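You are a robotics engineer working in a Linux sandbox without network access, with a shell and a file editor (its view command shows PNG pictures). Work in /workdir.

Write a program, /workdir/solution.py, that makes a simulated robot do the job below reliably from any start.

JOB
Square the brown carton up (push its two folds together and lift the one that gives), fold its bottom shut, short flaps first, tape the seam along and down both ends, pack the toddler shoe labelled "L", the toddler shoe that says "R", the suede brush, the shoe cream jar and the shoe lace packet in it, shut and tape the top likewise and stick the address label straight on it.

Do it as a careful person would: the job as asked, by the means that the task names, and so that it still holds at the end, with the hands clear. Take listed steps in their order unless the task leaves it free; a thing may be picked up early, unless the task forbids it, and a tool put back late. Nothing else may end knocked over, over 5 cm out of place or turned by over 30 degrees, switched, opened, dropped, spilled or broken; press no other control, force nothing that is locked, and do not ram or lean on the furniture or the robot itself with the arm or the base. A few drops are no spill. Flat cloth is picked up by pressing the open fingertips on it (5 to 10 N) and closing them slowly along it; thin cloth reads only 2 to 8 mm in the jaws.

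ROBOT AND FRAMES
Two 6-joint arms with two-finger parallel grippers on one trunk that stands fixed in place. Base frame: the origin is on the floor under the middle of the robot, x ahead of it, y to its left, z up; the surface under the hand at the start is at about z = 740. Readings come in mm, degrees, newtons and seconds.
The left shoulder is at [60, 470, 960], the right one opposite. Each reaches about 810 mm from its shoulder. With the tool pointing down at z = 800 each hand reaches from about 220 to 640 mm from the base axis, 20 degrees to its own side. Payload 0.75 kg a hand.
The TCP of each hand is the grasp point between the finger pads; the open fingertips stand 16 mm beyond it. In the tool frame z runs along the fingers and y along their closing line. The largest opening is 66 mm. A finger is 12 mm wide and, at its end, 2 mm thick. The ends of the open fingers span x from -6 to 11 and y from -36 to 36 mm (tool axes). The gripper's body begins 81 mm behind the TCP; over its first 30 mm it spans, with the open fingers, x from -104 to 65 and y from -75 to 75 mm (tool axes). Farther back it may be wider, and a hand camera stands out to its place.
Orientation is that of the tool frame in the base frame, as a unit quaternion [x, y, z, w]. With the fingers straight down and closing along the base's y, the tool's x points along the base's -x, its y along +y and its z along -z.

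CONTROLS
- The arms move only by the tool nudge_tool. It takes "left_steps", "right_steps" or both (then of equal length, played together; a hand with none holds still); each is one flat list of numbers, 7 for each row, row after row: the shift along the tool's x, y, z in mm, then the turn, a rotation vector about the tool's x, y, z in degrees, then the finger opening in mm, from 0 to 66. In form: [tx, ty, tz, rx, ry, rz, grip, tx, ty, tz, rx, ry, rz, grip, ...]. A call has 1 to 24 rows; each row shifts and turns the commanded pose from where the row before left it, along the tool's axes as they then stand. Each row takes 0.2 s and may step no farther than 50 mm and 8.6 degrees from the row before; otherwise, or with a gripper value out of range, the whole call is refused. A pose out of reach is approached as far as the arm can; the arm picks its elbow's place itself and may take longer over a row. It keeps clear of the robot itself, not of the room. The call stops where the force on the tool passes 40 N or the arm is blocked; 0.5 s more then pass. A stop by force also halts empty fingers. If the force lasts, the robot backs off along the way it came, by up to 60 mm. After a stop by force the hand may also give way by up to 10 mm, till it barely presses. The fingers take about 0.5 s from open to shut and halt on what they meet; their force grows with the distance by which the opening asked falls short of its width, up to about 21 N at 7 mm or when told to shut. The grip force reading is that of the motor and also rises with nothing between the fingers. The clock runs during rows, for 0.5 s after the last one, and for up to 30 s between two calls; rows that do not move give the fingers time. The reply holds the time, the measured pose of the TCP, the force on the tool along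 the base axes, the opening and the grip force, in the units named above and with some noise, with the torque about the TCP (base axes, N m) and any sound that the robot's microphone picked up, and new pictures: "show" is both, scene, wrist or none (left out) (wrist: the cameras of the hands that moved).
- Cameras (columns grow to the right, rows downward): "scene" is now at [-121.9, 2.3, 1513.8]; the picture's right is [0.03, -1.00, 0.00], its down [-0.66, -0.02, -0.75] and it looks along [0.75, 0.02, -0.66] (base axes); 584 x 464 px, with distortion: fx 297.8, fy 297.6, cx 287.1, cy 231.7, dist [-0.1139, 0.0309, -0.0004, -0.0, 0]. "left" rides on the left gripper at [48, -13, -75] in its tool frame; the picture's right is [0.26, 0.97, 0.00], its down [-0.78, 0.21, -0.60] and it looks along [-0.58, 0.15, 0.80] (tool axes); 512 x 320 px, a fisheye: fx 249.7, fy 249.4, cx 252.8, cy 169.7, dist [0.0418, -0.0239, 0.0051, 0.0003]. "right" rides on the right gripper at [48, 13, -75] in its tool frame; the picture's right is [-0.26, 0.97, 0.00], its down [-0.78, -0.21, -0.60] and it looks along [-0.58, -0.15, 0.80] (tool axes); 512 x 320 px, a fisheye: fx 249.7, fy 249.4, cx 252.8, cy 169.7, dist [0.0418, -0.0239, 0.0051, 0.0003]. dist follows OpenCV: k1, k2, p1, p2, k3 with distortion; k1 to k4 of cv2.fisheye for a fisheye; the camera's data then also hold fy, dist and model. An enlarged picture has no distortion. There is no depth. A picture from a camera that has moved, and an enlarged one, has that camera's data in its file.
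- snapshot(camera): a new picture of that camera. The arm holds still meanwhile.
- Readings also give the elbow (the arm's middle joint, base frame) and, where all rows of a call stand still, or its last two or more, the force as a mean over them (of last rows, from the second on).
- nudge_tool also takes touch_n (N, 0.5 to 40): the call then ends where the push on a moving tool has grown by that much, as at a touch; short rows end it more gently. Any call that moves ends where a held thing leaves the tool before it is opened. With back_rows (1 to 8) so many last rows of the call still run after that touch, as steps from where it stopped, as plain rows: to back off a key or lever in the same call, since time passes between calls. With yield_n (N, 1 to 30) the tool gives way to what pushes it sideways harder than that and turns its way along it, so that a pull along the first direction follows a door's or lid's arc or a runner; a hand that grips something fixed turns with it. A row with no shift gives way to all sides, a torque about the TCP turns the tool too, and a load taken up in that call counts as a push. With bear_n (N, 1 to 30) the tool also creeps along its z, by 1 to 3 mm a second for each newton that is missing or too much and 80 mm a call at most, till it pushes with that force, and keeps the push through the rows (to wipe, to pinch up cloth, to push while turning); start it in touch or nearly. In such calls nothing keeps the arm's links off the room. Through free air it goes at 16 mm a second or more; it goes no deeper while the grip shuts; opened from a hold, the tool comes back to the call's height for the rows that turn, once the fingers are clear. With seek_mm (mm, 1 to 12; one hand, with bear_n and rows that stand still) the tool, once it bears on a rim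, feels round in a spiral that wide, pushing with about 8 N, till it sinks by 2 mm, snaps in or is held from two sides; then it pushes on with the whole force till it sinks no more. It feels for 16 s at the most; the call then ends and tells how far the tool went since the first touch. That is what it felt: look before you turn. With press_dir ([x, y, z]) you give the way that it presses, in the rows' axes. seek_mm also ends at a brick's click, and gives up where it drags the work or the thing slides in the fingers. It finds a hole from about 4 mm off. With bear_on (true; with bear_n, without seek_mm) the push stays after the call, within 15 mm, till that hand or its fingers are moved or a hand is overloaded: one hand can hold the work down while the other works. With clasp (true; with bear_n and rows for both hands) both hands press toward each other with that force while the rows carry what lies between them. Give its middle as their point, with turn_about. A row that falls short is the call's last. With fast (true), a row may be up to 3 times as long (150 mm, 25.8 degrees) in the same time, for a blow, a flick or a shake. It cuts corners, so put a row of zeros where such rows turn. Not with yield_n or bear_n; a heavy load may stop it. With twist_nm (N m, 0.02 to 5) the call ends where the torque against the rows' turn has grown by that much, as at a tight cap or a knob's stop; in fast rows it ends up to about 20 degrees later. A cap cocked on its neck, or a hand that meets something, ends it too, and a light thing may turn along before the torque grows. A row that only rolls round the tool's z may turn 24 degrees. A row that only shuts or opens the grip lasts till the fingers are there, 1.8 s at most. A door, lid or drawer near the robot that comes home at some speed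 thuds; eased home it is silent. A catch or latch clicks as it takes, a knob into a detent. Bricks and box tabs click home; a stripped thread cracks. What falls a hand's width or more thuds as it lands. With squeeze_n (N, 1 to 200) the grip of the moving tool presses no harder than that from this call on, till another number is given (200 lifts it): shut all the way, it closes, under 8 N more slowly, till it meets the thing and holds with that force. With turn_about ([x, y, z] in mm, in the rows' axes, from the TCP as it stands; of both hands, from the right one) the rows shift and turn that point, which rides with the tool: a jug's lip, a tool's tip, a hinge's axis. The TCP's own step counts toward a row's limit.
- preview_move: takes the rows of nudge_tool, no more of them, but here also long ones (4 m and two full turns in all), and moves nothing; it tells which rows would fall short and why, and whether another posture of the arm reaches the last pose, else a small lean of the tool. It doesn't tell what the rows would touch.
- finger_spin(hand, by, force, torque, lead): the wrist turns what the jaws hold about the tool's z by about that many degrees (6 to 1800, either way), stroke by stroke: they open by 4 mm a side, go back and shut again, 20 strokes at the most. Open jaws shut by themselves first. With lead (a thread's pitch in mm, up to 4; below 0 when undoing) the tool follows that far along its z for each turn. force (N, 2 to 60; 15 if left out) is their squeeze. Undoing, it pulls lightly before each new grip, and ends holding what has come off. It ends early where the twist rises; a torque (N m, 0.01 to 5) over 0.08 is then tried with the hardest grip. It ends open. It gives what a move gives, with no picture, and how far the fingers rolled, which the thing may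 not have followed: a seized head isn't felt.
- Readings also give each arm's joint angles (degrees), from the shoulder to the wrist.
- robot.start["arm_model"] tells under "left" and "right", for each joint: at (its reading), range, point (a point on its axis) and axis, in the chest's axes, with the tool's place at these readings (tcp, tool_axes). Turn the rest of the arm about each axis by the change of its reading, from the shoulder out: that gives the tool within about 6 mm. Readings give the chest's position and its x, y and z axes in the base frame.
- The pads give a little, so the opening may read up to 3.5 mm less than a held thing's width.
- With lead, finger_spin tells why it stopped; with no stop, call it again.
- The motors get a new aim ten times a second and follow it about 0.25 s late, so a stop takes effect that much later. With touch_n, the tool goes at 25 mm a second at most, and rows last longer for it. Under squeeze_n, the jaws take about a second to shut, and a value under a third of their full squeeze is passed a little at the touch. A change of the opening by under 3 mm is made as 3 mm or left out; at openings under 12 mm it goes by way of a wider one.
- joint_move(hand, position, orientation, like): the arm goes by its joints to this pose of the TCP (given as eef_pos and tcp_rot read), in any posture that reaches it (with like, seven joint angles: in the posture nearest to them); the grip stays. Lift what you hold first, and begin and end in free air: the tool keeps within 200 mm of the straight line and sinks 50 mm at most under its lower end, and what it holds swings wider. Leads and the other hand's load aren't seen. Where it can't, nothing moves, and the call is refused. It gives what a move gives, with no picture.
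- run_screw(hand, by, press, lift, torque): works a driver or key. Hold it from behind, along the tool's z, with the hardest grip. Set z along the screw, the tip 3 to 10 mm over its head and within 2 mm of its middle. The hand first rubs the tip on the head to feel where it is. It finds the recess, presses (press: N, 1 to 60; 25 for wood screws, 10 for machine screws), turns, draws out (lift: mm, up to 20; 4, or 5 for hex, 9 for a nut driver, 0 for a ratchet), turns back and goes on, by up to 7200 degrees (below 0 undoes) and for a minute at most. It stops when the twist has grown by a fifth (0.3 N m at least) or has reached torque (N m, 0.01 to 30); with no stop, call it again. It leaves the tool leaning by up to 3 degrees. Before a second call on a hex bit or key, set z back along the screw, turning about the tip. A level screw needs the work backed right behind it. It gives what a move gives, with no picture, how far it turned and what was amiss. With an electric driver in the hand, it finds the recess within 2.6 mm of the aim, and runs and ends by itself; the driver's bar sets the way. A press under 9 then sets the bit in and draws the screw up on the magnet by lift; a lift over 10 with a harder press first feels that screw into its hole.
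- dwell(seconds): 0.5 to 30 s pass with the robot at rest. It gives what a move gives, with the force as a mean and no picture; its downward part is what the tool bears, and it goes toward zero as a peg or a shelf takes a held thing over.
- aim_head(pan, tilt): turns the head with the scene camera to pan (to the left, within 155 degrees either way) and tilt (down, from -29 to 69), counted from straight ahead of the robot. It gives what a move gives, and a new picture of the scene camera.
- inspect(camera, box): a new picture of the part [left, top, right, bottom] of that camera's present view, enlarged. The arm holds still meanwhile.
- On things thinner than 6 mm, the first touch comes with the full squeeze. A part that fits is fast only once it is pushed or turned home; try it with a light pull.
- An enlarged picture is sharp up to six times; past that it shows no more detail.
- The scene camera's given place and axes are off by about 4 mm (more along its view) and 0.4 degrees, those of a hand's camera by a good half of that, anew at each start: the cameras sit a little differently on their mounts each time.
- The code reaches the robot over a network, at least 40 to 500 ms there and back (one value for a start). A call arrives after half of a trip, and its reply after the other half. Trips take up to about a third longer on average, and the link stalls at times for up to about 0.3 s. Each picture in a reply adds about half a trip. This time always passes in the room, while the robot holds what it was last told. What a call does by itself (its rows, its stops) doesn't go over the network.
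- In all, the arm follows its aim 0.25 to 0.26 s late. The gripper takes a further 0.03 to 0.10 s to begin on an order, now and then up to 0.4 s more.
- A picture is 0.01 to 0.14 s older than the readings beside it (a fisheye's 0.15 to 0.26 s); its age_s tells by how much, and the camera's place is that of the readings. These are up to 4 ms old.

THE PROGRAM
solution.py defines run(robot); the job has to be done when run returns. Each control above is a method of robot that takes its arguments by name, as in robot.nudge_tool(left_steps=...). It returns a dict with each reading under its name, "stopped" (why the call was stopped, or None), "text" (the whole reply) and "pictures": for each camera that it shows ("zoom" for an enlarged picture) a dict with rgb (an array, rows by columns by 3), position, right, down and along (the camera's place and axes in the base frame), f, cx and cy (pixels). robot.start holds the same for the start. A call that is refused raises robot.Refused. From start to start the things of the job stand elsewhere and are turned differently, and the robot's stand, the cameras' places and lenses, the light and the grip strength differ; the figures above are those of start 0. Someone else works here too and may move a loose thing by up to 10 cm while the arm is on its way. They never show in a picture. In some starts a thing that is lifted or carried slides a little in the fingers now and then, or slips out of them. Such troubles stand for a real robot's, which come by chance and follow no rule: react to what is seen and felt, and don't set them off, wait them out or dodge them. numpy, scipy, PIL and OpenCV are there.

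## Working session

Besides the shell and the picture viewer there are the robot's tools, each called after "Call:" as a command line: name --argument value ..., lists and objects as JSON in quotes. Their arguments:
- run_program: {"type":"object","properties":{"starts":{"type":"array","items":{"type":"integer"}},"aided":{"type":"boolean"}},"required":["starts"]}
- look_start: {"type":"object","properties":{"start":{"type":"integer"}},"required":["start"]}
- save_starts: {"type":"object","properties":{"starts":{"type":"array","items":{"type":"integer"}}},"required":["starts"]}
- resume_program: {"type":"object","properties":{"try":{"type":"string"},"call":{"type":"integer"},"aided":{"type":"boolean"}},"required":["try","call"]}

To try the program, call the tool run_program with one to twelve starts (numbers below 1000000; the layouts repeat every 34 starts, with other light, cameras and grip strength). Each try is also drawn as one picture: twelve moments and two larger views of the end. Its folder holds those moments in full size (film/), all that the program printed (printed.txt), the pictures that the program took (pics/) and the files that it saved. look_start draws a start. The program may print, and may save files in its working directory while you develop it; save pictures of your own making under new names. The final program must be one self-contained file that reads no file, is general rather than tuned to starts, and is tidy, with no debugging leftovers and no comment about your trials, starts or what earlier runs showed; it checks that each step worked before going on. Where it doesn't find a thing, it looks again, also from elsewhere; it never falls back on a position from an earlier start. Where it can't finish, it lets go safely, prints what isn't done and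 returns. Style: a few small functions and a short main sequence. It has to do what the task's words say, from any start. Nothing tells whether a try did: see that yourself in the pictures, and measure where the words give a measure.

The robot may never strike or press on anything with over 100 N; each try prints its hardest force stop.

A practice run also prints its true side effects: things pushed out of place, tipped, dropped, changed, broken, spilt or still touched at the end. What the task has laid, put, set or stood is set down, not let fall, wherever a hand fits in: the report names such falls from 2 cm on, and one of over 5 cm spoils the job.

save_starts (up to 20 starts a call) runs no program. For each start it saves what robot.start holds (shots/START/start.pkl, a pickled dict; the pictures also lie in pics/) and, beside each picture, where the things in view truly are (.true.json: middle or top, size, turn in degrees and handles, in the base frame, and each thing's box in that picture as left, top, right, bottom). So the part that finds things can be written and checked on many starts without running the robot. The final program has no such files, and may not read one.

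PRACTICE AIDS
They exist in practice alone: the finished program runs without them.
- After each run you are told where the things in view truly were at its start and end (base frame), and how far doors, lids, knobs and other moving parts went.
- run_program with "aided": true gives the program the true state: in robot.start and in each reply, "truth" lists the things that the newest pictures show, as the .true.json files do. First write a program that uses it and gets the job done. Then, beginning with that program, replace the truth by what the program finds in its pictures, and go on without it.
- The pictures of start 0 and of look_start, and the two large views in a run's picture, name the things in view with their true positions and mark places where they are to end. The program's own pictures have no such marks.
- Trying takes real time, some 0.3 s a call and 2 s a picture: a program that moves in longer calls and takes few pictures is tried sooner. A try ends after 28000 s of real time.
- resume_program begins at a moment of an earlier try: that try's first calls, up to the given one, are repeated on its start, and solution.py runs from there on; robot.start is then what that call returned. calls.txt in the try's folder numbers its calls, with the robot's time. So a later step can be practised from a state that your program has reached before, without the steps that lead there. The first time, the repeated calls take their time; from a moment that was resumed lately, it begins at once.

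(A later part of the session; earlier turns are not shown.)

Call:
run_program --starts '[6,17,8,19,28,29,36,48,54,65]' --aided true

```text
start 6: the program ran to its end; ended at 104 s after 71 calls; force stops 0; side effects: none; picture: runs/077_start6/film.png
truly, at the start (base frame, mm): brown carton middle [395.0, 34.0, 742.0], turned -105.0 degrees; toddler shoe middle [336.0, 232.0, 762.0], turned -6.0 degrees; brown carton inside top [352.0, 46.0, 828.0], turned -105.0 degrees; toddler shoe middle [511.0, 263.0, 762.0], turned 8.0 degrees; suede brush middle [564.0, 72.0, 754.0], turned 70.0 degrees; shoe cream jar middle [409.0, 382.0, 759.0], turned -106.0 degrees; shoe lace packet middle [690.0, 264.0, 751.0], turned 150.0 degrees; address label middle [557.0, -560.0, 815.0], turned -104.0 degrees; brown carton back bottom flap middle [261.0, -106.0, 752.0], turned to 0.0 degrees (shut 90.0, open 0.0); brown carton left bottom flap middle [317.0, 91.0, 749.0], turned to 0.0 degrees (shut 90.0, open 0.0); brown carton left wall middle [404.0, 68.0, 749.0], turned to 2.0 degrees (shut 90.0, open 0.0); brown carton back wall middle [352.0, -130.0, 752.0], turned to 178.0 degrees (shut 90.0, open 0.0); brown carton front bottom flap middle [304.0, 58.0, 742.0], turned to 0.0 degrees (shut 90.0, open 0.0); brown carton left top flap middle [491.0, 45.0, 749.0], turned to 0.0 degrees (shut 90.0, open 0.0); brown carton back top flap middle [442.0, -154.0, 752.0], turned to 0.0 degrees (shut 90.0, open 0.0); brown carton front top flap middle [486.0, 11.0, 742.0], turned to 0.0 degrees (shut 90.0, open 0.0)
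truly, at the end (base frame, mm): brown carton middle [395.0, 34.0, 742.0], turned -105.0 degrees; toddler shoe middle [336.0, 232.0, 762.0], turned -6.0 degrees; brown carton inside top [352.0, 46.0, 828.0], turned -105.0 degrees; toddler shoe middle [511.0, 263.0, 762.0], turned 8.0 degrees; suede brush middle [564.0, 72.0, 754.0], turned 70.0 degrees; shoe cream jar middle [409.0, 382.0, 759.0], turned -106.0 degrees; shoe lace packet middle [690.0, 264.0, 751.0], turned 150.0 degrees; address label middle [557.0, -560.0, 815.0], turned -104.0 degrees; red tape gun middle [443.0, -360.0, 769.0], turned 16.0 degrees; fan grille middle [398.0, 708.0, 752.0], turned -90.0 degrees; timer knob middle [483.0, 658.0, 750.0], turned -140.0 degrees; label feeder middle [582.0, -567.0, 777.0], turned -104.0 degrees; shoe nozzle middle [534.0, 731.0, 789.0], turned -82.0 degrees
truly, parts that move: brown carton back bottom flap turns from 90 (shut) to 0 (open) degrees: 0 at the start, 0 to 0 on the way, 0 at the end; brown carton left bottom flap turns from 90 (shut) to 0 (open) degrees: 0 at the start, 0 to 0 on the way, 0 at the end; brown carton left wall turns from 90 (shut) to 0 (open) degrees: 2 at the start, 2 to 2 on the way, 2 at the end; brown carton back wall turns from 90 (shut) to 0 (open) degrees: 178 at the start, 178 to 178 on the way, 178 at the end; brown carton front bottom flap turns from 90 (shut) to 0 (open) degrees: 0 at the start, 0 to 0 on the way, 0 at the end; brown carton left top flap turns from 90 (shut) to 0 (open) degrees: 0 at the start, 0 to 0 on the way, 0 at the end; brown carton back top flap turns from 90 (shut) to 0 (open) degrees: 0 at the start, 0 to 0 on the way, 0 at the end; brown carton front top flap turns from 90 (shut) to 0 (open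) degrees: 0 at the start, 0 to 0 on the way, 0 at the end

start 17: the program ran to its end; ended at 97 s after 71 calls; force stops 0; side effects: none; picture: runs/077_start17/film.png
truly, at the start (base frame, mm): brown carton middle [487.0, 167.0, 742.0], turned -83.0 degrees; toddler shoe middle [471.0, 487.0, 762.0], turned -13.0 degrees; brown carton inside top [442.0, 162.0, 828.0], turned -83.0 degrees; toddler shoe middle [789.0, 499.0, 762.0], turned -165.0 degrees; suede brush middle [712.0, 225.0, 754.0], turned -114.0 degrees; shoe cream jar middle [647.0, 489.0, 759.0], turned 27.0 degrees; shoe lace packet middle [510.0, 348.0, 751.0], turned -4.0 degrees; address label middle [565.0, -377.0, 815.0], turned -82.0 degrees; brown carton back bottom flap middle [415.0, -13.0, 752.0], turned to 0.0 degrees (shut 90.0, open 0.0); brown carton back wall middle [508.0, -1.0, 752.0], turned to 178.0 degrees (shut 90.0, open 0.0); brown carton front bottom flap middle [393.0, 155.0, 742.0], turned to 0.0 degrees (shut 90.0, open 0.0); brown carton left bottom flap middle [393.0, 191.0, 749.0], turned to 0.0 degrees (shut 90.0, open 0.0); brown carton back top flap middle [601.0, 11.0, 752.0], turned to 0.0 degrees (shut 90.0, open 0.0); brown carton left wall middle [482.0, 202.0, 749.0], turned to 2.0 degrees (shut 90.0, open 0.0); red tape gun middle [587.0, -212.0, 769.0], turned -2.0 degrees; brown carton left top flap middle [571.0, 213.0, 749.0], turned to 0.0 degrees (shut 90.0, open 0.0)
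truly, at the end (base frame, mm): brown carton middle [487.0, 167.0, 742.0], turned -83.0 degrees; toddler shoe middle [471.0, 487.0, 762.0], turned -13.0 degrees; brown carton inside top [442.0, 162.0, 828.0], turned -83.0 degrees; toddler shoe middle [789.0, 499.0, 762.0], turned -165.0 degrees; suede brush middle [712.0, 225.0, 754.0], turned -114.0 degrees; shoe cream jar middle [647.0, 489.0, 759.0], turned 27.0 degrees; shoe lace packet middle [510.0, 348.0, 751.0], turned -4.0 degrees; address label middle [565.0, -377.0, 815.0], turned -82.0 degrees; label feeder middle [591.0, -373.0, 777.0], turned -82.0 degrees
truly, parts that move: brown carton back bottom flap turns from 90 (shut) to 0 (open) degrees: 0 at the start, 0 to 0 on the way, 0 at the end; brown carton back wall turns from 90 (shut) to 0 (open) degrees: 178 at the start, 178 to 178 on the way, 178 at the end; brown carton front bottom flap turns from 90 (shut) to 0 (open) degrees: 0 at the start, 0 to 0 on the way, 0 at the end; brown carton left bottom flap turns from 90 (shut) to 0 (open) degrees: 0 at the start, 0 to 0 on the way, 0 at the end; brown carton back top flap turns from 90 (shut) to 0 (open) degrees: 0 at the start, 0 to 0 on the way, 0 at the end; brown carton left wall turns from 90 (shut) to 0 (open) degrees: 2 at the start, 2 to 2 on the way, 2 at the end; brown carton left top flap turns from 90 (shut) to 0 (open) degrees: 0 at the start, 0 to 0 on the way, 0 at the end; brown carton front top flap turns from 90 (shut) to 0 (open) degrees: 0 at the start, 0 to 0 on the way, 0 at the end

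start 8: the program ran to its end; ended at 97 s after 74 calls; force stops 0; side effects: none; picture: runs/077_start8/film.png
truly, at the start (base frame, mm): brown carton middle [491.0, 150.0, 742.0], turned -90.0 degrees; toddler shoe middle [421.0, 435.0, 762.0], turned 0.0 degrees; brown carton inside top [446.0, 150.0, 828.0], turned -90.0 degrees; toddler shoe middle [421.0, 345.0, 762.0], turned 0.0 degrees; suede brush middle [459.0, 537.0, 754.0], turned -103.0 degrees; shoe cream jar middle [709.0, 463.0, 759.0], turned 49.0 degrees; shoe lace packet middle [643.0, 372.0, 751.0], turned 168.0 degrees; address label middle [561.0, -400.0, 815.0], turned -90.0 degrees; brown carton back bottom flap middle [397.0, -20.0, 752.0], turned to 0.0 degrees (shut 90.0, open 0.0); brown carton back wall middle [491.0, -20.0, 752.0], turned to 178.0 degrees (shut 90.0, open 0.0); brown carton front bottom flap middle [397.0, 150.0, 742.0], turned to 0.0 degrees (shut 90.0, open 0.0); brown carton left bottom flap middle [401.0, 185.0, 749.0], turned to 0.0 degrees (shut 90.0, open 0.0); brown carton back top flap middle [585.0, -20.0, 752.0], turned to 0.0 degrees (shut 90.0, open 0.0); brown carton left wall middle [491.0, 185.0, 749.0], turned to 2.0 degrees (shut 90.0, open 0.0); red tape gun middle [505.0, -248.0, 769.0], turned 5.0 degrees; brown carton front top flap middle [585.0, 150.0, 742.0], turned to 0.0 degrees (shut 90.0, open 0.0)
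truly, at the end (base frame, mm): brown carton middle [491.0, 150.0, 742.0], turned -90.0 degrees; toddler shoe middle [421.0, 435.0, 762.0], turned 0.0 degrees; brown carton inside top [446.0, 150.0, 828.0], turned -90.0 degrees; toddler shoe middle [421.0, 345.0, 762.0], turned 0.0 degrees; suede brush middle [459.0, 537.0, 754.0], turned -103.0 degrees; shoe cream jar middle [709.0, 463.0, 759.0], turned 49.0 degrees; shoe lace packet middle [643.0, 372.0, 751.0], turned 168.0 degrees; address label middle [561.0, -400.0, 815.0], turned -90.0 degrees; label feeder middle [587.0, -400.0, 777.0], turned -90.0 degrees
truly, parts that move: brown carton back bottom flap turns from 90 (shut) to 0 (open) degrees: 0 at the start, 0 to 0 on the way, 0 at the end; brown carton back wall turns from 90 (shut) to 0 (open) degrees: 178 at the start, 178 to 178 on the way, 178 at the end; brown carton front bottom flap turns from 90 (shut) to 0 (open) degrees: 0 at the start, 0 to 0 on the way, 0 at the end; brown carton left bottom flap turns from 90 (shut) to 0 (open) degrees: 0 at the start, 0 to 0 on the way, 0 at the end; brown carton back top flap turns from 90 (shut) to 0 (open) degrees: 0 at the start, 0 to 0 on the way, 0 at the end; brown carton left wall turns from 90 (shut) to 0 (open) degrees: 2 at the start, 2 to 2 on the way, 2 at the end; brown carton front top flap turns from 90 (shut) to 0 (open) degrees: 0 at the start, 0 to 0 on the way, 0 at the end; brown carton left top flap turns from 90 (shut) to 0 (open) degrees: 0 at the start, 0 to 0 on the way, 0 at the end

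start 19: the program ran to its end; ended at 105 s after 80 calls; force stops 0; side effects: none; picture: runs/077_start19/film.png
truly, at the start (base frame, mm): toddler shoe middle [366.0, 306.0, 762.0], turned -3.0 degrees; brown carton inside top [386.0, -3.0, 828.0], turned -100.0 degrees; toddler shoe middle [350.0, 192.0, 762.0], turned -10.0 degrees; suede brush middle [627.0, 211.0, 754.0], turned -73.0 degrees; shoe cream jar middle [625.0, 339.0, 759.0], turned 15.0 degrees; shoe lace packet middle [547.0, 274.0, 751.0], turned -93.0 degrees; address label middle [414.0, -578.0, 815.0], turned -99.0 degrees; brown carton back bottom flap middle [308.0, -161.0, 752.0], turned to 0.0 degrees (shut 90.0, open 0.0); brown carton front bottom flap middle [338.0, 6.0, 742.0], turned to 0.0 degrees (shut 90.0, open 0.0); brown carton left bottom flap middle [348.0, 40.0, 749.0], turned to 0.0 degrees (shut 90.0, open 0.0); brown carton back wall middle [400.0, -178.0, 752.0], turned to 178.0 degrees (shut 90.0, open 0.0); brown carton left wall middle [436.0, 24.0, 749.0], turned to 2.0 degrees (shut 90.0, open 0.0); brown carton back top flap middle [493.0, -194.0, 752.0], turned to 0.0 degrees (shut 90.0, open 0.0); brown carton front top flap middle [522.0, -27.0, 742.0], turned to 0.0 degrees (shut 90.0, open 0.0); brown carton left top flap middle [525.0, 9.0, 749.0], turned to 0.0 degrees (shut 90.0, open 0.0)
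truly, at the end (base frame, mm): brown carton middle [430.0, -10.0, 742.0], turned -100.0 degrees; toddler shoe middle [366.0, 306.0, 762.0], turned -3.0 degrees; brown carton inside top [386.0, -3.0, 828.0], turned -100.0 degrees; toddler shoe middle [350.0, 192.0, 762.0], turned -10.0 degrees; suede brush middle [627.0, 211.0, 754.0], turned -73.0 degrees; shoe cream jar middle [625.0, 339.0, 759.0], turned 15.0 degrees; shoe lace packet middle [547.0, 274.0, 751.0], turned -93.0 degrees; address label middle [414.0, -578.0, 815.0], turned -99.0 degrees; label feeder middle [440.0, -583.0, 777.0], turned -99.0 degrees; red tape gun middle [431.0, -382.0, 769.0], turned 12.0 degrees; fan grille middle [448.0, 708.0, 752.0], turned -90.0 degrees; timer knob middle [533.0, 658.0, 750.0], turned -140.0 degrees; brown carton right bottom flap middle [306.0, -197.0, 745.0], turned to -0.0 degrees (shut 90.0, open 0.0); brown carton right wall middle [394.0, -213.0, 745.0], turned to 2.0 degrees (shut 90.0, open 0.0)
truly, parts that move: brown carton back bottom flap turns from 90 (shut) to 0 (open) degrees: 0 at the start, 0 to 0 on the way, 0 at the end; brown carton front bottom flap turns from 90 (shut) to 0 (open) degrees: 0 at the start, 0 to 0 on the way, 0 at the end; brown carton left bottom flap turns from 90 (shut) to 0 (open) degrees: 0 at the start, 0 to 0 on the way, 0 at the end; brown carton back wall turns from 90 (shut) to 0 (open) degrees: 178 at the start, 178 to 178 on the way, 178 at the end; brown carton left wall turns from 90 (shut) to 0 (open) degrees: 2 at the start, 2 to 2 on the way, 2 at the end; brown carton back top flap turns from 90 (shut) to 0 (open) degrees: 0 at the start, 0 to 0 on the way, 0 at the end; brown carton front top flap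 turns from 90 (shut) to 0 (open) degrees: 0 at the start, 0 to 0 on the way, 0 at the end; brown carton left top flap turns from 90 (shut) to 0 (open) degrees: 0 at the start, 0 to 0 on the way, 0 at the end

start 28: the program ran to its end; ended at 108 s after 75 calls; force stops 0; side effects: none; picture: runs/077_start28/film.png
truly, at the start (base frame, mm): toddler shoe middle [440.0, 502.0, 762.0], turned -11.0 degrees; brown carton inside top [427.0, 228.0, 828.0], turned -98.0 degrees; toddler shoe middle [339.0, 399.0, 762.0], turned 8.0 degrees; suede brush middle [439.0, 605.0, 754.0], turned 167.0 degrees; shoe cream jar middle [321.0, 572.0, 759.0], turned -20.0 degrees; shoe lace packet middle [555.0, 435.0, 751.0], turned 75.0 degrees; address label middle [524.0, -363.0, 815.0], turned -122.0 degrees; brown carton back bottom flap middle [355.0, 66.0, 752.0], turned to 0.0 degrees (shut 90.0, open 0.0); brown carton back wall middle [448.0, 53.0, 752.0], turned to 178.0 degrees (shut 90.0, open 0.0); brown carton left bottom flap middle [386.0, 268.0, 749.0], turned to 0.0 degrees (shut 90.0, open 0.0); brown carton front bottom flap middle [378.0, 234.0, 742.0], turned to 0.0 degrees (shut 90.0, open 0.0); brown carton left wall middle [476.0, 256.0, 749.0], turned to 2.0 degrees (shut 90.0, open 0.0); brown carton back top flap middle [541.0, 40.0, 752.0], turned to 0.0 degrees (shut 90.0, open 0.0); red tape gun middle [474.0, -173.0, 769.0], turned -8.0 degrees; brown carton left top flap middle [565.0, 244.0, 749.0], turned to 0.0 degrees (shut 90.0, open 0.0); brown carton front top flap middle [564.0, 209.0, 742.0], turned to 0.0 degrees (shut 90.0, open 0.0)
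truly, at the end (base frame, mm): brown carton middle [471.0, 221.0, 742.0], turned -98.0 degrees; toddler shoe middle [440.0, 502.0, 762.0], turned -11.0 degrees; brown carton inside top [427.0, 228.0, 828.0], turned -98.0 degrees; toddler shoe middle [339.0, 399.0, 762.0], turned 8.0 degrees; suede brush middle [439.0, 605.0, 754.0], turned 167.0 degrees; shoe cream jar middle [321.0, 572.0, 759.0], turned -20.0 degrees; shoe lace packet middle [555.0, 435.0, 751.0], turned 75.0 degrees; address label middle [524.0, -363.0, 815.0], turned -122.0 degrees; brown carton left bottom flap middle [386.0, 268.0, 749.0], turned to 0.0 degrees (shut 90.0, open 0.0); label feeder middle [546.0, -376.0, 777.0], turned -122.0 degrees; brown carton front bottom flap middle [378.0, 234.0, 742.0], turned to 0.0 degrees (shut 90.0, open 0.0); brown carton left wall middle [476.0, 256.0, 749.0], turned to 2.0 degrees (shut 90.0, open 0.0)
truly, parts that move: brown carton back bottom flap turns from 90 (shut) to 0 (open) degrees: 0 at the start, 0 to 0 on the way, 0 at the end; brown carton back wall turns from 90 (shut) to 0 (open) degrees: 178 at the start, 178 to 178 on the way, 178 at the end; brown carton left bottom flap turns from 90 (shut) to 0 (open) degrees: 0 at the start, 0 to 0 on the way, 0 at the end; brown carton front bottom flap turns from 90 (shut) to 0 (open) degrees: 0 at the start, 0 to 0 on the way, 0 at the end; brown carton left wall turns from 90 (shut) to 0 (open) degrees: 2 at the start, 2 to 2 on the way, 2 at the end; brown carton back top flap turns from 90 (shut) to 0 (open) degrees: 0 at the start, 0 to 0 on the way, 0 at the end; brown carton left top flap turns from 90 (shut) to 0 (open) degrees: 0 at the start, 0 to 0 on the way, 0 at the end; brown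 carton front top flap turns from 90 (shut) to 0 (open) degrees: 0 at the start, 0 to 0 on the way, 0 at the end

start 29: the program ran to its end; ended at 110 s after 77 calls; force stops 0; side effects: none; picture: runs/077_start29/film.png
truly, at the start (base frame, mm): toddler shoe middle [348.0, 482.0, 762.0], turned -11.0 degrees; brown carton inside top [380.0, 196.0, 828.0], turned -85.0 degrees; toddler shoe middle [586.0, 264.0, 762.0], turned 94.0 degrees; suede brush middle [485.0, 428.0, 754.0], turned 140.0 degrees; shoe cream jar middle [406.0, 583.0, 759.0], turned 140.0 degrees; shoe lace packet middle [600.0, 451.0, 751.0], turned 154.0 degrees; address label middle [394.0, -378.0, 815.0], turned -116.0 degrees; brown carton back bottom flap middle [347.0, 23.0, 752.0], turned to 0.0 degrees (shut 90.0, open 0.0); brown carton back wall middle [440.0, 31.0, 752.0], turned to 178.0 degrees (shut 90.0, open 0.0); brown carton front bottom flap middle [331.0, 192.0, 742.0], turned to 0.0 degrees (shut 90.0, open 0.0); brown carton left bottom flap middle [332.0, 227.0, 749.0], turned to 0.0 degrees (shut 90.0, open 0.0); brown carton back top flap middle [534.0, 40.0, 752.0], turned to 0.0 degrees (shut 90.0, open 0.0); brown carton left wall middle [421.0, 235.0, 749.0], turned to 2.0 degrees (shut 90.0, open 0.0); red tape gun middle [456.0, -154.0, 769.0], turned -1.0 degrees; brown carton left top flap middle [511.0, 244.0, 749.0], turned to 0.0 degrees (shut 90.0, open 0.0); brown carton front top flap middle [518.0, 209.0, 742.0], turned to 0.0 degrees (shut 90.0, open 0.0)
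truly, at the end (base frame, mm): brown carton middle [425.0, 200.0, 742.0], turned -85.0 degrees; toddler shoe middle [348.0, 482.0, 762.0], turned -11.0 degrees; brown carton inside top [380.0, 196.0, 828.0], turned -85.0 degrees; toddler shoe middle [586.0, 264.0, 762.0], turned 94.0 degrees; suede brush middle [485.0, 428.0, 754.0], turned 140.0 degrees; shoe cream jar middle [406.0, 583.0, 759.0], turned 140.0 degrees; shoe lace packet middle [600.0, 451.0, 751.0], turned 154.0 degrees; address label middle [394.0, -378.0, 815.0], turned -116.0 degrees; label feeder middle [418.0, -389.0, 777.0], turned -116.0 degrees; brown carton left bottom flap middle [332.0, 227.0, 749.0], turned to 0.0 degrees (shut 90.0, open 0.0); middle side bar middle [570.0, -578.0, 760.0], turned -90.0 degrees; brown carton left wall middle [421.0, 235.0, 749.0], turned to 2.0 degrees (shut 90.0, open 0.0); top side bar middle [570.0, -638.0, 759.0], turned -90.0 degrees; brown carton front bottom flap middle [331.0, 192.0, 742.0], turned to 0.0 degrees (shut 90.0, open 0.0)
truly, parts that move: brown carton back bottom flap turns from 90 (shut) to 0 (open) degrees: 0 at the start, 0 to 0 on the way, 0 at the end; brown carton back wall turns from 90 (shut) to 0 (open) degrees: 178 at the start, 178 to 178 on the way, 178 at the end; brown carton front bottom flap turns from 90 (shut) to 0 (open) degrees: 0 at the start, 0 to 0 on the way, 0 at the end; brown carton left bottom flap turns from 90 (shut) to 0 (open) degrees: 0 at the start, 0 to 0 on the way, 0 at the end; brown carton back top flap turns from 90 (shut) to 0 (open) degrees: 0 at the start, 0 to 0 on the way, 0 at the end; brown carton left wall turns from 90 (shut) to 0 (open) degrees: 2 at the start, 2 to 2 on the way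, 2 at the end; brown carton left top flap turns from 90 (shut) to 0 (open) degrees: 0 at the start, 0 to 0 on the way, 0 at the end; brown carton front top flap turns from 90 (shut) to 0 (open) degrees: 0 at the start, 0 to 0 on the way, 0 at the end

start 36: the program ran to its end; ended at 131 s after 80 calls; force stops 0; side effects: none; picture: runs/077_start36/film.png
truly, at the start (base frame, mm): brown carton middle [345.0, 90.0, 742.0], turned -76.0 degrees; toddler shoe middle [372.0, 405.0, 762.0], turned -15.0 degrees; brown carton inside top [302.0, 79.0, 828.0], turned -76.0 degrees; toddler shoe middle [340.0, 291.0, 762.0], turned -21.0 degrees; suede brush middle [561.0, 193.0, 754.0], turned 132.0 degrees; shoe cream jar middle [507.0, 426.0, 759.0], turned 123.0 degrees; shoe lace packet middle [598.0, 304.0, 751.0], turned 82.0 degrees; address label middle [431.0, -476.0, 815.0], turned -77.0 degrees; brown carton back wall middle [385.0, -75.0, 752.0], turned to 178.0 degrees (shut 90.0, open 0.0); brown carton back bottom flap middle [294.0, -97.0, 752.0], turned to 0.0 degrees (shut 90.0, open 0.0); brown carton back top flap middle [476.0, -53.0, 752.0], turned to 0.0 degrees (shut 90.0, open 0.0); brown carton left wall middle [337.0, 124.0, 749.0], turned to 2.0 degrees (shut 90.0, open 0.0); brown carton front bottom flap middle [254.0, 68.0, 742.0], turned to 0.0 degrees (shut 90.0, open 0.0); brown carton left bottom flap middle [250.0, 103.0, 749.0], turned to 0.0 degrees (shut 90.0, open 0.0); brown carton front top flap middle [437.0, 112.0, 742.0], turned to 0.0 degrees (shut 90.0, open 0.0); brown carton left top flap middle [424.0, 145.0, 749.0], turned to 0.0 degrees (shut 90.0, open 0.0)
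truly, at the end (base frame, mm): brown carton middle [345.0, 90.0, 742.0], turned -76.0 degrees; toddler shoe middle [372.0, 405.0, 762.0], turned -15.0 degrees; brown carton inside top [302.0, 79.0, 828.0], turned -76.0 degrees; toddler shoe middle [340.0, 291.0, 762.0], turned -21.0 degrees; suede brush middle [561.0, 193.0, 754.0], turned 132.0 degrees; shoe cream jar middle [507.0, 426.0, 759.0], turned 123.0 degrees; shoe lace packet middle [598.0, 304.0, 751.0], turned 82.0 degrees; address label middle [431.0, -476.0, 815.0], turned -77.0 degrees; label feeder middle [456.0, -471.0, 777.0], turned -77.0 degrees; red tape gun middle [475.0, -296.0, 769.0], turned -9.0 degrees
truly, parts that move: brown carton back wall turns from 90 (shut) to 0 (open) degrees: 178 at the start, 178 to 178 on the way, 178 at the end; brown carton back bottom flap turns from 90 (shut) to 0 (open) degrees: 0 at the start, 0 to 0 on the way, 0 at the end; brown carton back top flap turns from 90 (shut) to 0 (open) degrees: 0 at the start, 0 to 0 on the way, 0 at the end; brown carton left wall turns from 90 (shut) to 0 (open) degrees: 2 at the start, 2 to 2 on the way, 2 at the end; brown carton front bottom flap turns from 90 (shut) to 0 (open) degrees: 0 at the start, 0 to 0 on the way, 0 at the end; brown carton left bottom flap turns from 90 (shut) to 0 (open) degrees: 0 at the start, 0 to 0 on the way, 0 at the end; brown carton front top flap turns from 90 (shut) to 0 (open) degrees: 0 at the start, 0 to 0 on the way, 0 at the end; brown carton left top flap turns from 90 (shut) to 0 (open) degrees: 0 at the start, 0 to 0 on the way, 0 at the end

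start 48: the program ran to its end; ended at 113 s after 74 calls; force stops 0; side effects: none; picture: runs/077_start48/film.png
truly, at the start (base frame, mm): brown carton middle [441.0, 100.0, 742.0], turned -90.0 degrees; toddler shoe middle [371.0, 385.0, 762.0], turned 0.0 degrees; brown carton inside top [396.0, 100.0, 828.0], turned -90.0 degrees; toddler shoe middle [524.0, 276.0, 762.0], turned 19.0 degrees; suede brush middle [663.0, 342.0, 754.0], turned -45.0 degrees; shoe cream jar middle [418.0, 470.0, 759.0], turned -177.0 degrees; shoe lace packet middle [545.0, 447.0, 751.0], turned -123.0 degrees; address label middle [511.0, -450.0, 815.0], turned -90.0 degrees; brown carton back bottom flap middle [347.0, -70.0, 752.0], turned to 0.0 degrees (shut 90.0, open 0.0); brown carton back wall middle [441.0, -70.0, 752.0], turned to 178.0 degrees (shut 90.0, open 0.0); brown carton front bottom flap middle [347.0, 100.0, 742.0], turned to 0.0 degrees (shut 90.0, open 0.0); brown carton left bottom flap middle [351.0, 135.0, 749.0], turned to 0.0 degrees (shut 90.0, open 0.0); brown carton left wall middle [441.0, 135.0, 749.0], turned to 2.0 degrees (shut 90.0, open 0.0); brown carton back top flap middle [535.0, -70.0, 752.0], turned to 0.0 degrees (shut 90.0, open 0.0); brown carton left top flap middle [531.0, 135.0, 749.0], turned to 0.0 degrees (shut 90.0, open 0.0); brown carton front top flap middle [535.0, 100.0, 742.0], turned to 0.0 degrees (shut 90.0, open 0.0)
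truly, at the end (base frame, mm): brown carton middle [441.0, 100.0, 742.0], turned -90.0 degrees; toddler shoe middle [371.0, 385.0, 762.0], turned 0.0 degrees; brown carton inside top [396.0, 100.0, 828.0], turned -90.0 degrees; toddler shoe middle [524.0, 276.0, 762.0], turned 19.0 degrees; suede brush middle [663.0, 342.0, 754.0], turned -45.0 degrees; shoe cream jar middle [418.0, 470.0, 759.0], turned -177.0 degrees; shoe lace packet middle [545.0, 447.0, 751.0], turned -123.0 degrees; address label middle [511.0, -450.0, 815.0], turned -90.0 degrees; label feeder middle [537.0, -450.0, 777.0], turned -90.0 degrees; red tape gun middle [455.0, -298.0, 769.0], turned 5.0 degrees
truly, parts that move: brown carton back bottom flap turns from 90 (shut) to 0 (open) degrees: 0 at the start, 0 to 0 on the way, 0 at the end; brown carton back wall turns from 90 (shut) to 0 (open) degrees: 178 at the start, 178 to 178 on the way, 178 at the end; brown carton front bottom flap turns from 90 (shut) to 0 (open) degrees: 0 at the start, 0 to 0 on the way, 0 at the end; brown carton left bottom flap turns from 90 (shut) to 0 (open) degrees: 0 at the start, 0 to 0 on the way, 0 at the end; brown carton left wall turns from 90 (shut) to 0 (open) degrees: 2 at the start, 2 to 2 on the way, 2 at the end; brown carton back top flap turns from 90 (shut) to 0 (open) degrees: 0 at the start, 0 to 0 on the way, 0 at the end; brown carton left top flap turns from 90 (shut) to 0 (open) degrees: 0 at the start, 0 to 0 on the way, 0 at the end; brown carton front top flap turns from 90 (shut) to 0 (open) degrees: 0 at the start, 0 to 0 on the way, 0 at the end

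start 54: the program ran to its end; ended at 106 s after 71 calls; force stops 0; side effects: none; picture: runs/077_start54/film.png
truly, at the start (base frame, mm): brown carton middle [476.0, 123.0, 742.0], turned -86.0 degrees; toddler shoe middle [401.0, 458.0, 762.0], turned 1.0 degrees; brown carton inside top [431.0, 121.0, 828.0], turned -86.0 degrees; toddler shoe middle [411.0, 307.0, 762.0], turned -12.0 degrees; suede brush middle [598.0, 312.0, 754.0], turned 35.0 degrees; shoe cream jar middle [542.0, 537.0, 759.0], turned -61.0 degrees; shoe lace packet middle [706.0, 307.0, 751.0], turned 142.0 degrees; address label middle [386.0, -451.0, 815.0], turned -82.0 degrees; brown carton back bottom flap middle [393.0, -52.0, 752.0], turned to 0.0 degrees (shut 90.0, open 0.0); brown carton front bottom flap middle [382.0, 118.0, 742.0], turned to 0.0 degrees (shut 90.0, open 0.0); brown carton left bottom flap middle [384.0, 153.0, 749.0], turned to 0.0 degrees (shut 90.0, open 0.0); brown carton back wall middle [486.0, -46.0, 752.0], turned to 178.0 degrees (shut 90.0, open 0.0); brown carton left wall middle [474.0, 158.0, 749.0], turned to 2.0 degrees (shut 90.0, open 0.0); brown carton back top flap middle [580.0, -40.0, 752.0], turned to 0.0 degrees (shut 90.0, open 0.0); brown carton front top flap middle [570.0, 129.0, 742.0], turned to 0.0 degrees (shut 90.0, open 0.0); brown carton left top flap middle [564.0, 164.0, 749.0], turned to 0.0 degrees (shut 90.0, open 0.0)
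truly, at the end (base frame, mm): toddler shoe middle [401.0, 458.0, 762.0], turned 1.0 degrees; brown carton inside top [431.0, 121.0, 828.0], turned -86.0 degrees; toddler shoe middle [411.0, 307.0, 762.0], turned -12.0 degrees; suede brush middle [598.0, 312.0, 754.0], turned 35.0 degrees; shoe cream jar middle [542.0, 537.0, 759.0], turned -61.0 degrees; shoe lace packet middle [706.0, 307.0, 751.0], turned 142.0 degrees; address label middle [386.0, -451.0, 815.0], turned -82.0 degrees; label feeder middle [412.0, -448.0, 777.0], turned -82.0 degrees; red tape gun middle [442.0, -270.0, 769.0], turned -4.0 degrees
truly, parts that move: brown carton back bottom flap turns from 90 (shut) to 0 (open) degrees: 0 at the start, 0 to 0 on the way, 0 at the end; brown carton front bottom flap turns from 90 (shut) to 0 (open) degrees: 0 at the start, 0 to 0 on the way, 0 at the end; brown carton left bottom flap turns from 90 (shut) to 0 (open) degrees: 0 at the start, 0 to 0 on the way, 0 at the end; brown carton back wall turns from 90 (shut) to 0 (open) degrees: 178 at the start, 178 to 178 on the way, 178 at the end; brown carton left wall turns from 90 (shut) to 0 (open) degrees: 2 at the start, 2 to 2 on the way, 2 at the end; brown carton back top flap turns from 90 (shut) to 0 (open) degrees: 0 at the start, 0 to 0 on the way, 0 at the end; brown carton front top flap turns from 90 (shut) to 0 (open) degrees: 0 at the start, 0 to 0 on the way, 0 at the end; brown carton left top flap turns from 90 (shut) to 0 (open) degrees: 0 at the start, 0 to 0 on the way, 0 at the end

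start 65: the program ran to its end; ended at 114 s after 72 calls; force stops 0; side effects: none; picture: runs/077_start65/film.png
truly, at the start (base frame, mm): brown carton middle [349.0, 163.0, 742.0], turned -75.0 degrees; toddler shoe middle [356.0, 356.0, 762.0], turned 7.0 degrees; brown carton inside top [306.0, 151.0, 828.0], turned -75.0 degrees; toddler shoe middle [528.0, 272.0, 762.0], turned 4.0 degrees; suede brush middle [695.0, 307.0, 754.0], turned 32.0 degrees; shoe cream jar middle [345.0, 466.0, 759.0], turned -153.0 degrees; shoe lace packet middle [527.0, 447.0, 751.0], turned 57.0 degrees; address label middle [613.0, -485.0, 815.0], turned -57.0 degrees; brown carton back wall middle [393.0, -2.0, 752.0], turned to 178.0 degrees (shut 90.0, open 0.0); brown carton back bottom flap middle [303.0, -26.0, 752.0], turned to 0.0 degrees (shut 90.0, open 0.0); brown carton back top flap middle [484.0, 23.0, 752.0], turned to 0.0 degrees (shut 90.0, open 0.0); brown carton front bottom flap middle [259.0, 138.0, 742.0], turned to 0.0 degrees (shut 90.0, open 0.0); brown carton left wall middle [340.0, 197.0, 749.0], turned to 2.0 degrees (shut 90.0, open 0.0); brown carton left bottom flap middle [253.0, 173.0, 749.0], turned to 0.0 degrees (shut 90.0, open 0.0); brown carton front top flap middle [440.0, 187.0, 742.0], turned to 0.0 degrees (shut 90.0, open 0.0); brown carton left top flap middle [427.0, 220.0, 749.0], turned to 0.0 degrees (shut 90.0, open 0.0)
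truly, at the end (base frame, mm): toddler shoe middle [356.0, 356.0, 762.0], turned 7.0 degrees; brown carton inside top [306.0, 151.0, 828.0], turned -75.0 degrees; toddler shoe middle [528.0, 272.0, 762.0], turned 4.0 degrees; suede brush middle [695.0, 307.0, 754.0], turned 32.0 degrees; shoe cream jar middle [345.0, 466.0, 759.0], turned -153.0 degrees; shoe lace packet middle [527.0, 447.0, 751.0], turned 57.0 degrees; address label middle [613.0, -485.0, 815.0], turned -57.0 degrees; red tape gun middle [428.0, -278.0, 769.0], turned 6.0 degrees; brown carton left wall middle [340.0, 197.0, 749.0], turned to 2.0 degrees (shut 90.0, open 0.0); brown carton left top flap middle [427.0, 220.0, 749.0], turned to 0.0 degrees (shut 90.0, open 0.0)
truly, parts that move: brown carton back wall turns from 90 (shut) to 0 (open) degrees: 178 at the start, 178 to 178 on the way, 178 at the end; brown carton back bottom flap turns from 90 (shut) to 0 (open) degrees: 0 at the start, 0 to 0 on the way, 0 at the end; brown carton back top flap turns from 90 (shut) to 0 (open) degrees: 0 at the start, 0 to 0 on the way, 0 at the end; brown carton front bottom flap turns from 90 (shut) to 0 (open) degrees: 0 at the start, 0 to 0 on the way, 0 at the end; brown carton left wall turns from 90 (shut) to 0 (open) degrees: 2 at the start, 2 to 2 on the way, 2 at the end; brown carton left bottom flap turns from 90 (shut) to 0 (open) degrees: 0 at the start, 0 to 0 on the way, 0 at the end; brown carton front top flap turns from 90 (shut) to 0 (open) degrees: 0 at the start, 0 to 0 on the way, 0 at the end; brown carton left top flap turns from 90 (shut) to 0 (open) degrees: 0 at the start, 0 to 0 on the way, 0 at the end
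```

```bash
cd /workdir && wc -l src/*.py dev/*.py tools/*.py && cat src/a_kin.py
```

```text
   231 src/a_kin.py
   222 src/b_rig.py
   115 src/c_view.py
    98 src/d_cal.py
   107 src/e_things.py
   111 src/f_carton.py
   219 src/g_fold.py
   134 src/h_tape.py
   129 src/i_pack.py
    68 src/j_plan.py
   206 dev/base.py
    24 dev/c12.py
    25 dev/cal2.py
    29 dev/d1.py
    42 dev/e1.py
    23 dev/e10.py
    22 dev/e11.py
    15 dev/e12.py
     8 dev/e13.py
    10 dev/e14.py
    22 dev/e15.py
    21 dev/e16.py
    15 dev/e2.py
    24 dev/e3.py
    16 dev/e4.py
    26 dev/e5.py
     8 dev/e6.py
    17 dev/e7.py
    18 dev/e8.py
    10 dev/e9.py
    90 dev/hook.py
    31 dev/j1.py
    50 dev/j2.py
    35 dev/j3.py
    21 dev/j4.py
    33 dev/j5.py
     4 dev/j6.py
     4 dev/j7.py
    35 dev/j8.py
     5 dev/k1.py
    14 dev/k2.py
   187 dev/kin.py
    23 dev/m.py
   187 dev/p1.py
   129 dev/p2.py
    30 dev/s1.py
   135 dev/t.py
     1 dev/until.py
    15 dev/x1.py
    20 dev/x2.py
     4 dev/x3.py
    10 dev/x5.py
    23 dev/x6.py
    16 tools/b.py
    34 tools/c1.py
    22 tools/c2.py
    13 tools/c3.py
    18 tools/c4.py
    38 tools/c5.py
    28 tools/c6.py
    30 tools/c7.py
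    21 tools/c8.py
    58 tools/cal1.py
    68 tools/cal2.py
    70 tools/cal3.py
    21 tools/cal4.py
    49 tools/col.py
    26 tools/col2.py
    28 tools/colstat.py
     9 tools/crop.py
    62 tools/dry.py
    38 tools/dry2.py
    35 tools/dry3.py
    33 tools/ds.py
    14 tools/lay.py
    11 tools/mk.py
    16 tools/mont.py
    33 tools/stiff.py
    19 tools/stiff2.py
    25 tools/t.py
     6 tools/tr.py
    20 tools/tv.py
    32 tools/u.py
    25 tools/w.py
    24 tools/w2.py
    13 tools/w3.py
  4056 total
"""Squares a flat carton up, shuts and tapes its bottom, packs it, shuts and tapes its top and labels it.

Lengths are in mm and angles in degrees; a pose is a 4 x 4 matrix in the base frame.
"""
from contextlib import suppress
from copy import copy
from functools import cache
from itertools import product

import cv2
import numpy as np
from scipy.ndimage import map_coordinates
from scipy.spatial.transform import Rotation


class Trouble(Exception):
    """A step did not go as it should."""


def expect(holds, otherwise):
    if not holds:
        raise Trouble(otherwise)


# ---------------------------------------------------------------- geometry

TABLE = 740.0
AHEAD, LEFT, UP = np.eye(3)


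def vec(*a):
    return np.array(a, float)


def size(v):
    return float(np.linalg.norm(v))


def sin(degrees):
    return np.sin(np.radians(degrees))


def cos(degrees):
    return np.cos(np.radians(degrees))


def wrap(degrees, period=360):
    return (degrees + period / 2) % period - period / 2


def bearing(v):
    return np.degrees(np.arctan2(v[1], v[0]))


def from_rotvec(v):
    return cv2.Rodrigues(np.radians(np.asarray(v, float)))[0]


def rotvec(m):
    return Rotation.from_matrix(m).as_rotvec(degrees=True)


def pose(p=(0, 0, 0), r=None):
    t = np.eye(4)
    t[:3, 3] = p
    if r is not None:
        t[:3, :3] = r
    return t


def move_by(x=0, y=0, z=0):
    return pose((x, y, z))


def turn(axis, degrees):
    return pose(r=from_rotvec(axis * degrees))


def spot(x, y, yaw, height=0):
    return pose((x, y, TABLE + height)) @ turn(UP, yaw)


def yaw_of(t):
    return bearing(t[:3, 0])


def inv(t):
    return pose(-t[:3, :3].T @ t[:3, 3], t[:3, :3].T)


def at(t, p):
    return np.asarray(p, float) @ t[:3, :3].T + t[:3, 3]


def shifted(t, d):
    return pose(t[:3, 3] + d, t[:3, :3])


def raised(t, d):
    return shifted(t, UP * d)


def back(t, d):
    return t @ move_by(z=-d)


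def gap(a, b):
    return size(a[:3, 3] - b[:3, 3])


def twist(a, b):
    return rotvec(a[:3, :3].T @ b[:3, :3])


def blend(a, b, s):
    return pose(a[:3, 3] + s * (b[:3, 3] - a[:3, 3]), a[:3, :3] @ from_rotvec(s * twist(a, b)))


def densely(poses, n=3):
    return [blend(a, b, s) for a, b in zip(poses, poses[1:]) for s in np.arange(n) / n] + [poses[-1]]


def point(tip, az, el, roll=0):
    """The TCP pose with the fingertips at tip, pointing to azimuth az and el below the level.

    At roll 0 the fingers close level and the hand camera is underneath."""
    return back(pose(tip) @ turn(UP, az) @ turn(LEFT, el + 90) @ turn(UP, roll), 16)


def box(frame, low, high):
    low, high = vec(*low), vec(*high)
    return frame @ pose((low + high) / 2), abs(high - low) / 2


def shell(low, high, step=28):
    """Points on the faces of a box."""
    grid = [np.linspace(a, b, 2 + int(abs(b - a) / step)) for a, b in zip(low, high)]
    points = np.array(list(product(*grid)))
    return points[((points == low) | (points == high)).any(1)]


def distance(points, boxes):
    """The least distance of any of the points from any of the boxes, below zero inside one."""
    frames, halves = map(np.array, zip(*boxes))
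    d = np.abs((points - frames[:, None, :3, 3]) @ frames[:, :3, :3]) - halves[:, None]
    return float((np.linalg.norm(np.maximum(d, 0), axis=2) + np.minimum(d.max(2), 0)).min())


# ---------------------------------------------------------------- the arms' build

SIDE = {'left': 1, 'right': -1}
UPPER, FORE, HAND, BEND = 305.9, 300.0, 200.0, 11.31
LIMITS = np.array([[-175, -104, 2, -175, -105, -175], [175, 70, 178, 175, 126, 175]], float)
GRIPPER = [((-22, -75, -108), (22, 75, -81)), ((20, -26, -100), (65, 26, -70)), ((-105, -23, -150), (-20, 23, -98)),
           ((-30, -32, -225), (30, 32, -108))]
GRIPPER_POINTS = np.vstack([shell(*part) for part in GRIPPER])
STAND = box(pose(), (-300, -620, 800), (195, 620, 833))
FIXTURES = [STAND, box(pose(), (-300, -2000, 600), (2000, 2000, TABLE)), box(pose(), (-280, -60, 800), (-90, 60, 1600))]


def finger_points(side, width):
    return np.vstack([np.linspace((6 * x, side * (width / 2 + 2 * y), 16), (22 * x, side * (width / 2 + 28 * y), -65), 6)
                      for x in (-1, 1) for y in (0, 1)])


@cache
def hand_points(width):
    return np.vstack([GRIPPER_POINTS, finger_points(1, width), finger_points(-1, width)])


def shoulder(side):
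    return vec(60, 470 * side, 960)


def arm_frames(side, q):
    """The frames after each joint, and the TCP last."""
    links = [pose(shoulder(side)), pose(), move_by(UPPER * sin(BEND), 0, UPPER * cos(BEND)), pose(), move_by(z=FORE), pose()]
    frames, t = [], pose()
    for link, axis, angle in zip(links, (-side * UP, LEFT, LEFT, -side * UP, LEFT, -side * UP), q):
        t = t @ link @ turn(axis, angle)
        frames.append(t)
    return frames + [t @ move_by(z=HAND)]


def torques(side, frames, where, force):
    """What a force at that place in the tool frame does to each joint, in N m."""
    hinges = [-side * f[:3, 2] if i in (0, 3, 5) else f[:3, 1] for i, f in enumerate(frames[:6])]
    return (hinges * np.cross([at(frames[6], where) - f[:3, 3] for f in frames[:6]], force)).sum(1) / 1000


def arm_boxes(side, q, width=66):
    f = arm_frames(side, q)
    fingers = [((-12, -width / 2 - 12, -25), (12, width / 2 + 12, 16)), ((-22, -width / 2 - 28, -81), (22, width / 2 + 28, -25))]
    return [box(f[0], (-110, -80, -130), (80, 80, 40)), box(f[1], (-30, -35, 0), (85, 35, 320)),
            box(f[2], (-35, -45, -30), (35, 45, FORE))] + [box(f[6], *part) for part in GRIPPER + fingers]


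def postures(side, t):
    """The joint angles (elbow up, wrist either way) that give the TCP pose t."""
    w = t[:3, 3] - HAND * t[:3, 2] - shoulder(side)
    d = size(w)
    if not 100 < d < UPPER + FORE - 0.5:
        return []
    q1 = -side * bearing(w)
    q2 = bearing((w[2], size(w[:2]))) - np.degrees(np.arccos((UPPER ** 2 + d * d - FORE ** 2) / (2 * UPPER * d))) - BEND
    q3 = BEND + np.degrees(np.arccos((d * d - UPPER ** 2 - FORE ** 2) / (2 * UPPER * FORE)))
    m = (turn(UP, -side * q1) @ turn(LEFT, q2 + q3)).T @ t
    q5 = np.degrees(np.arccos(np.clip(m[2, 2], -1, 1)))
    return [vec(q1, q2, q3, -side * bearing(s * m[:2, 2]), s * q5, -side * bearing((-s * m[2, 0], s * m[2, 1]))) for s in (1, -1)]


def nearest(qs, near):
    return min((near + wrap(q - near) for q in qs), key=lambda q: np.abs(q - near).sum())


def joint_room(q):
    return float(np.min(np.minimum(q - LIMITS[0], LIMITS[1] - q)))


def tracks(side, path):
    """For each wrist posture: the least room to a limit or a singular posture along the path, and its joint angles."""
    choices = [postures(side, t) for t in path]
    found = []
    for track in np.unwrap(choices, axis=0, period=360).transpose(1, 0, 2) if all(choices) else []:
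        jump = np.abs(np.diff(track, axis=0, prepend=track[:1])).max()
        found.append((min(joint_room(track), track[:, 2].min() - 35, np.abs(track[:, 4]).min() - 5, 90 - jump), track))
    return found


def room(side, path):
    return max((r for r, _ in tracks(side, path)), default=-99)
```

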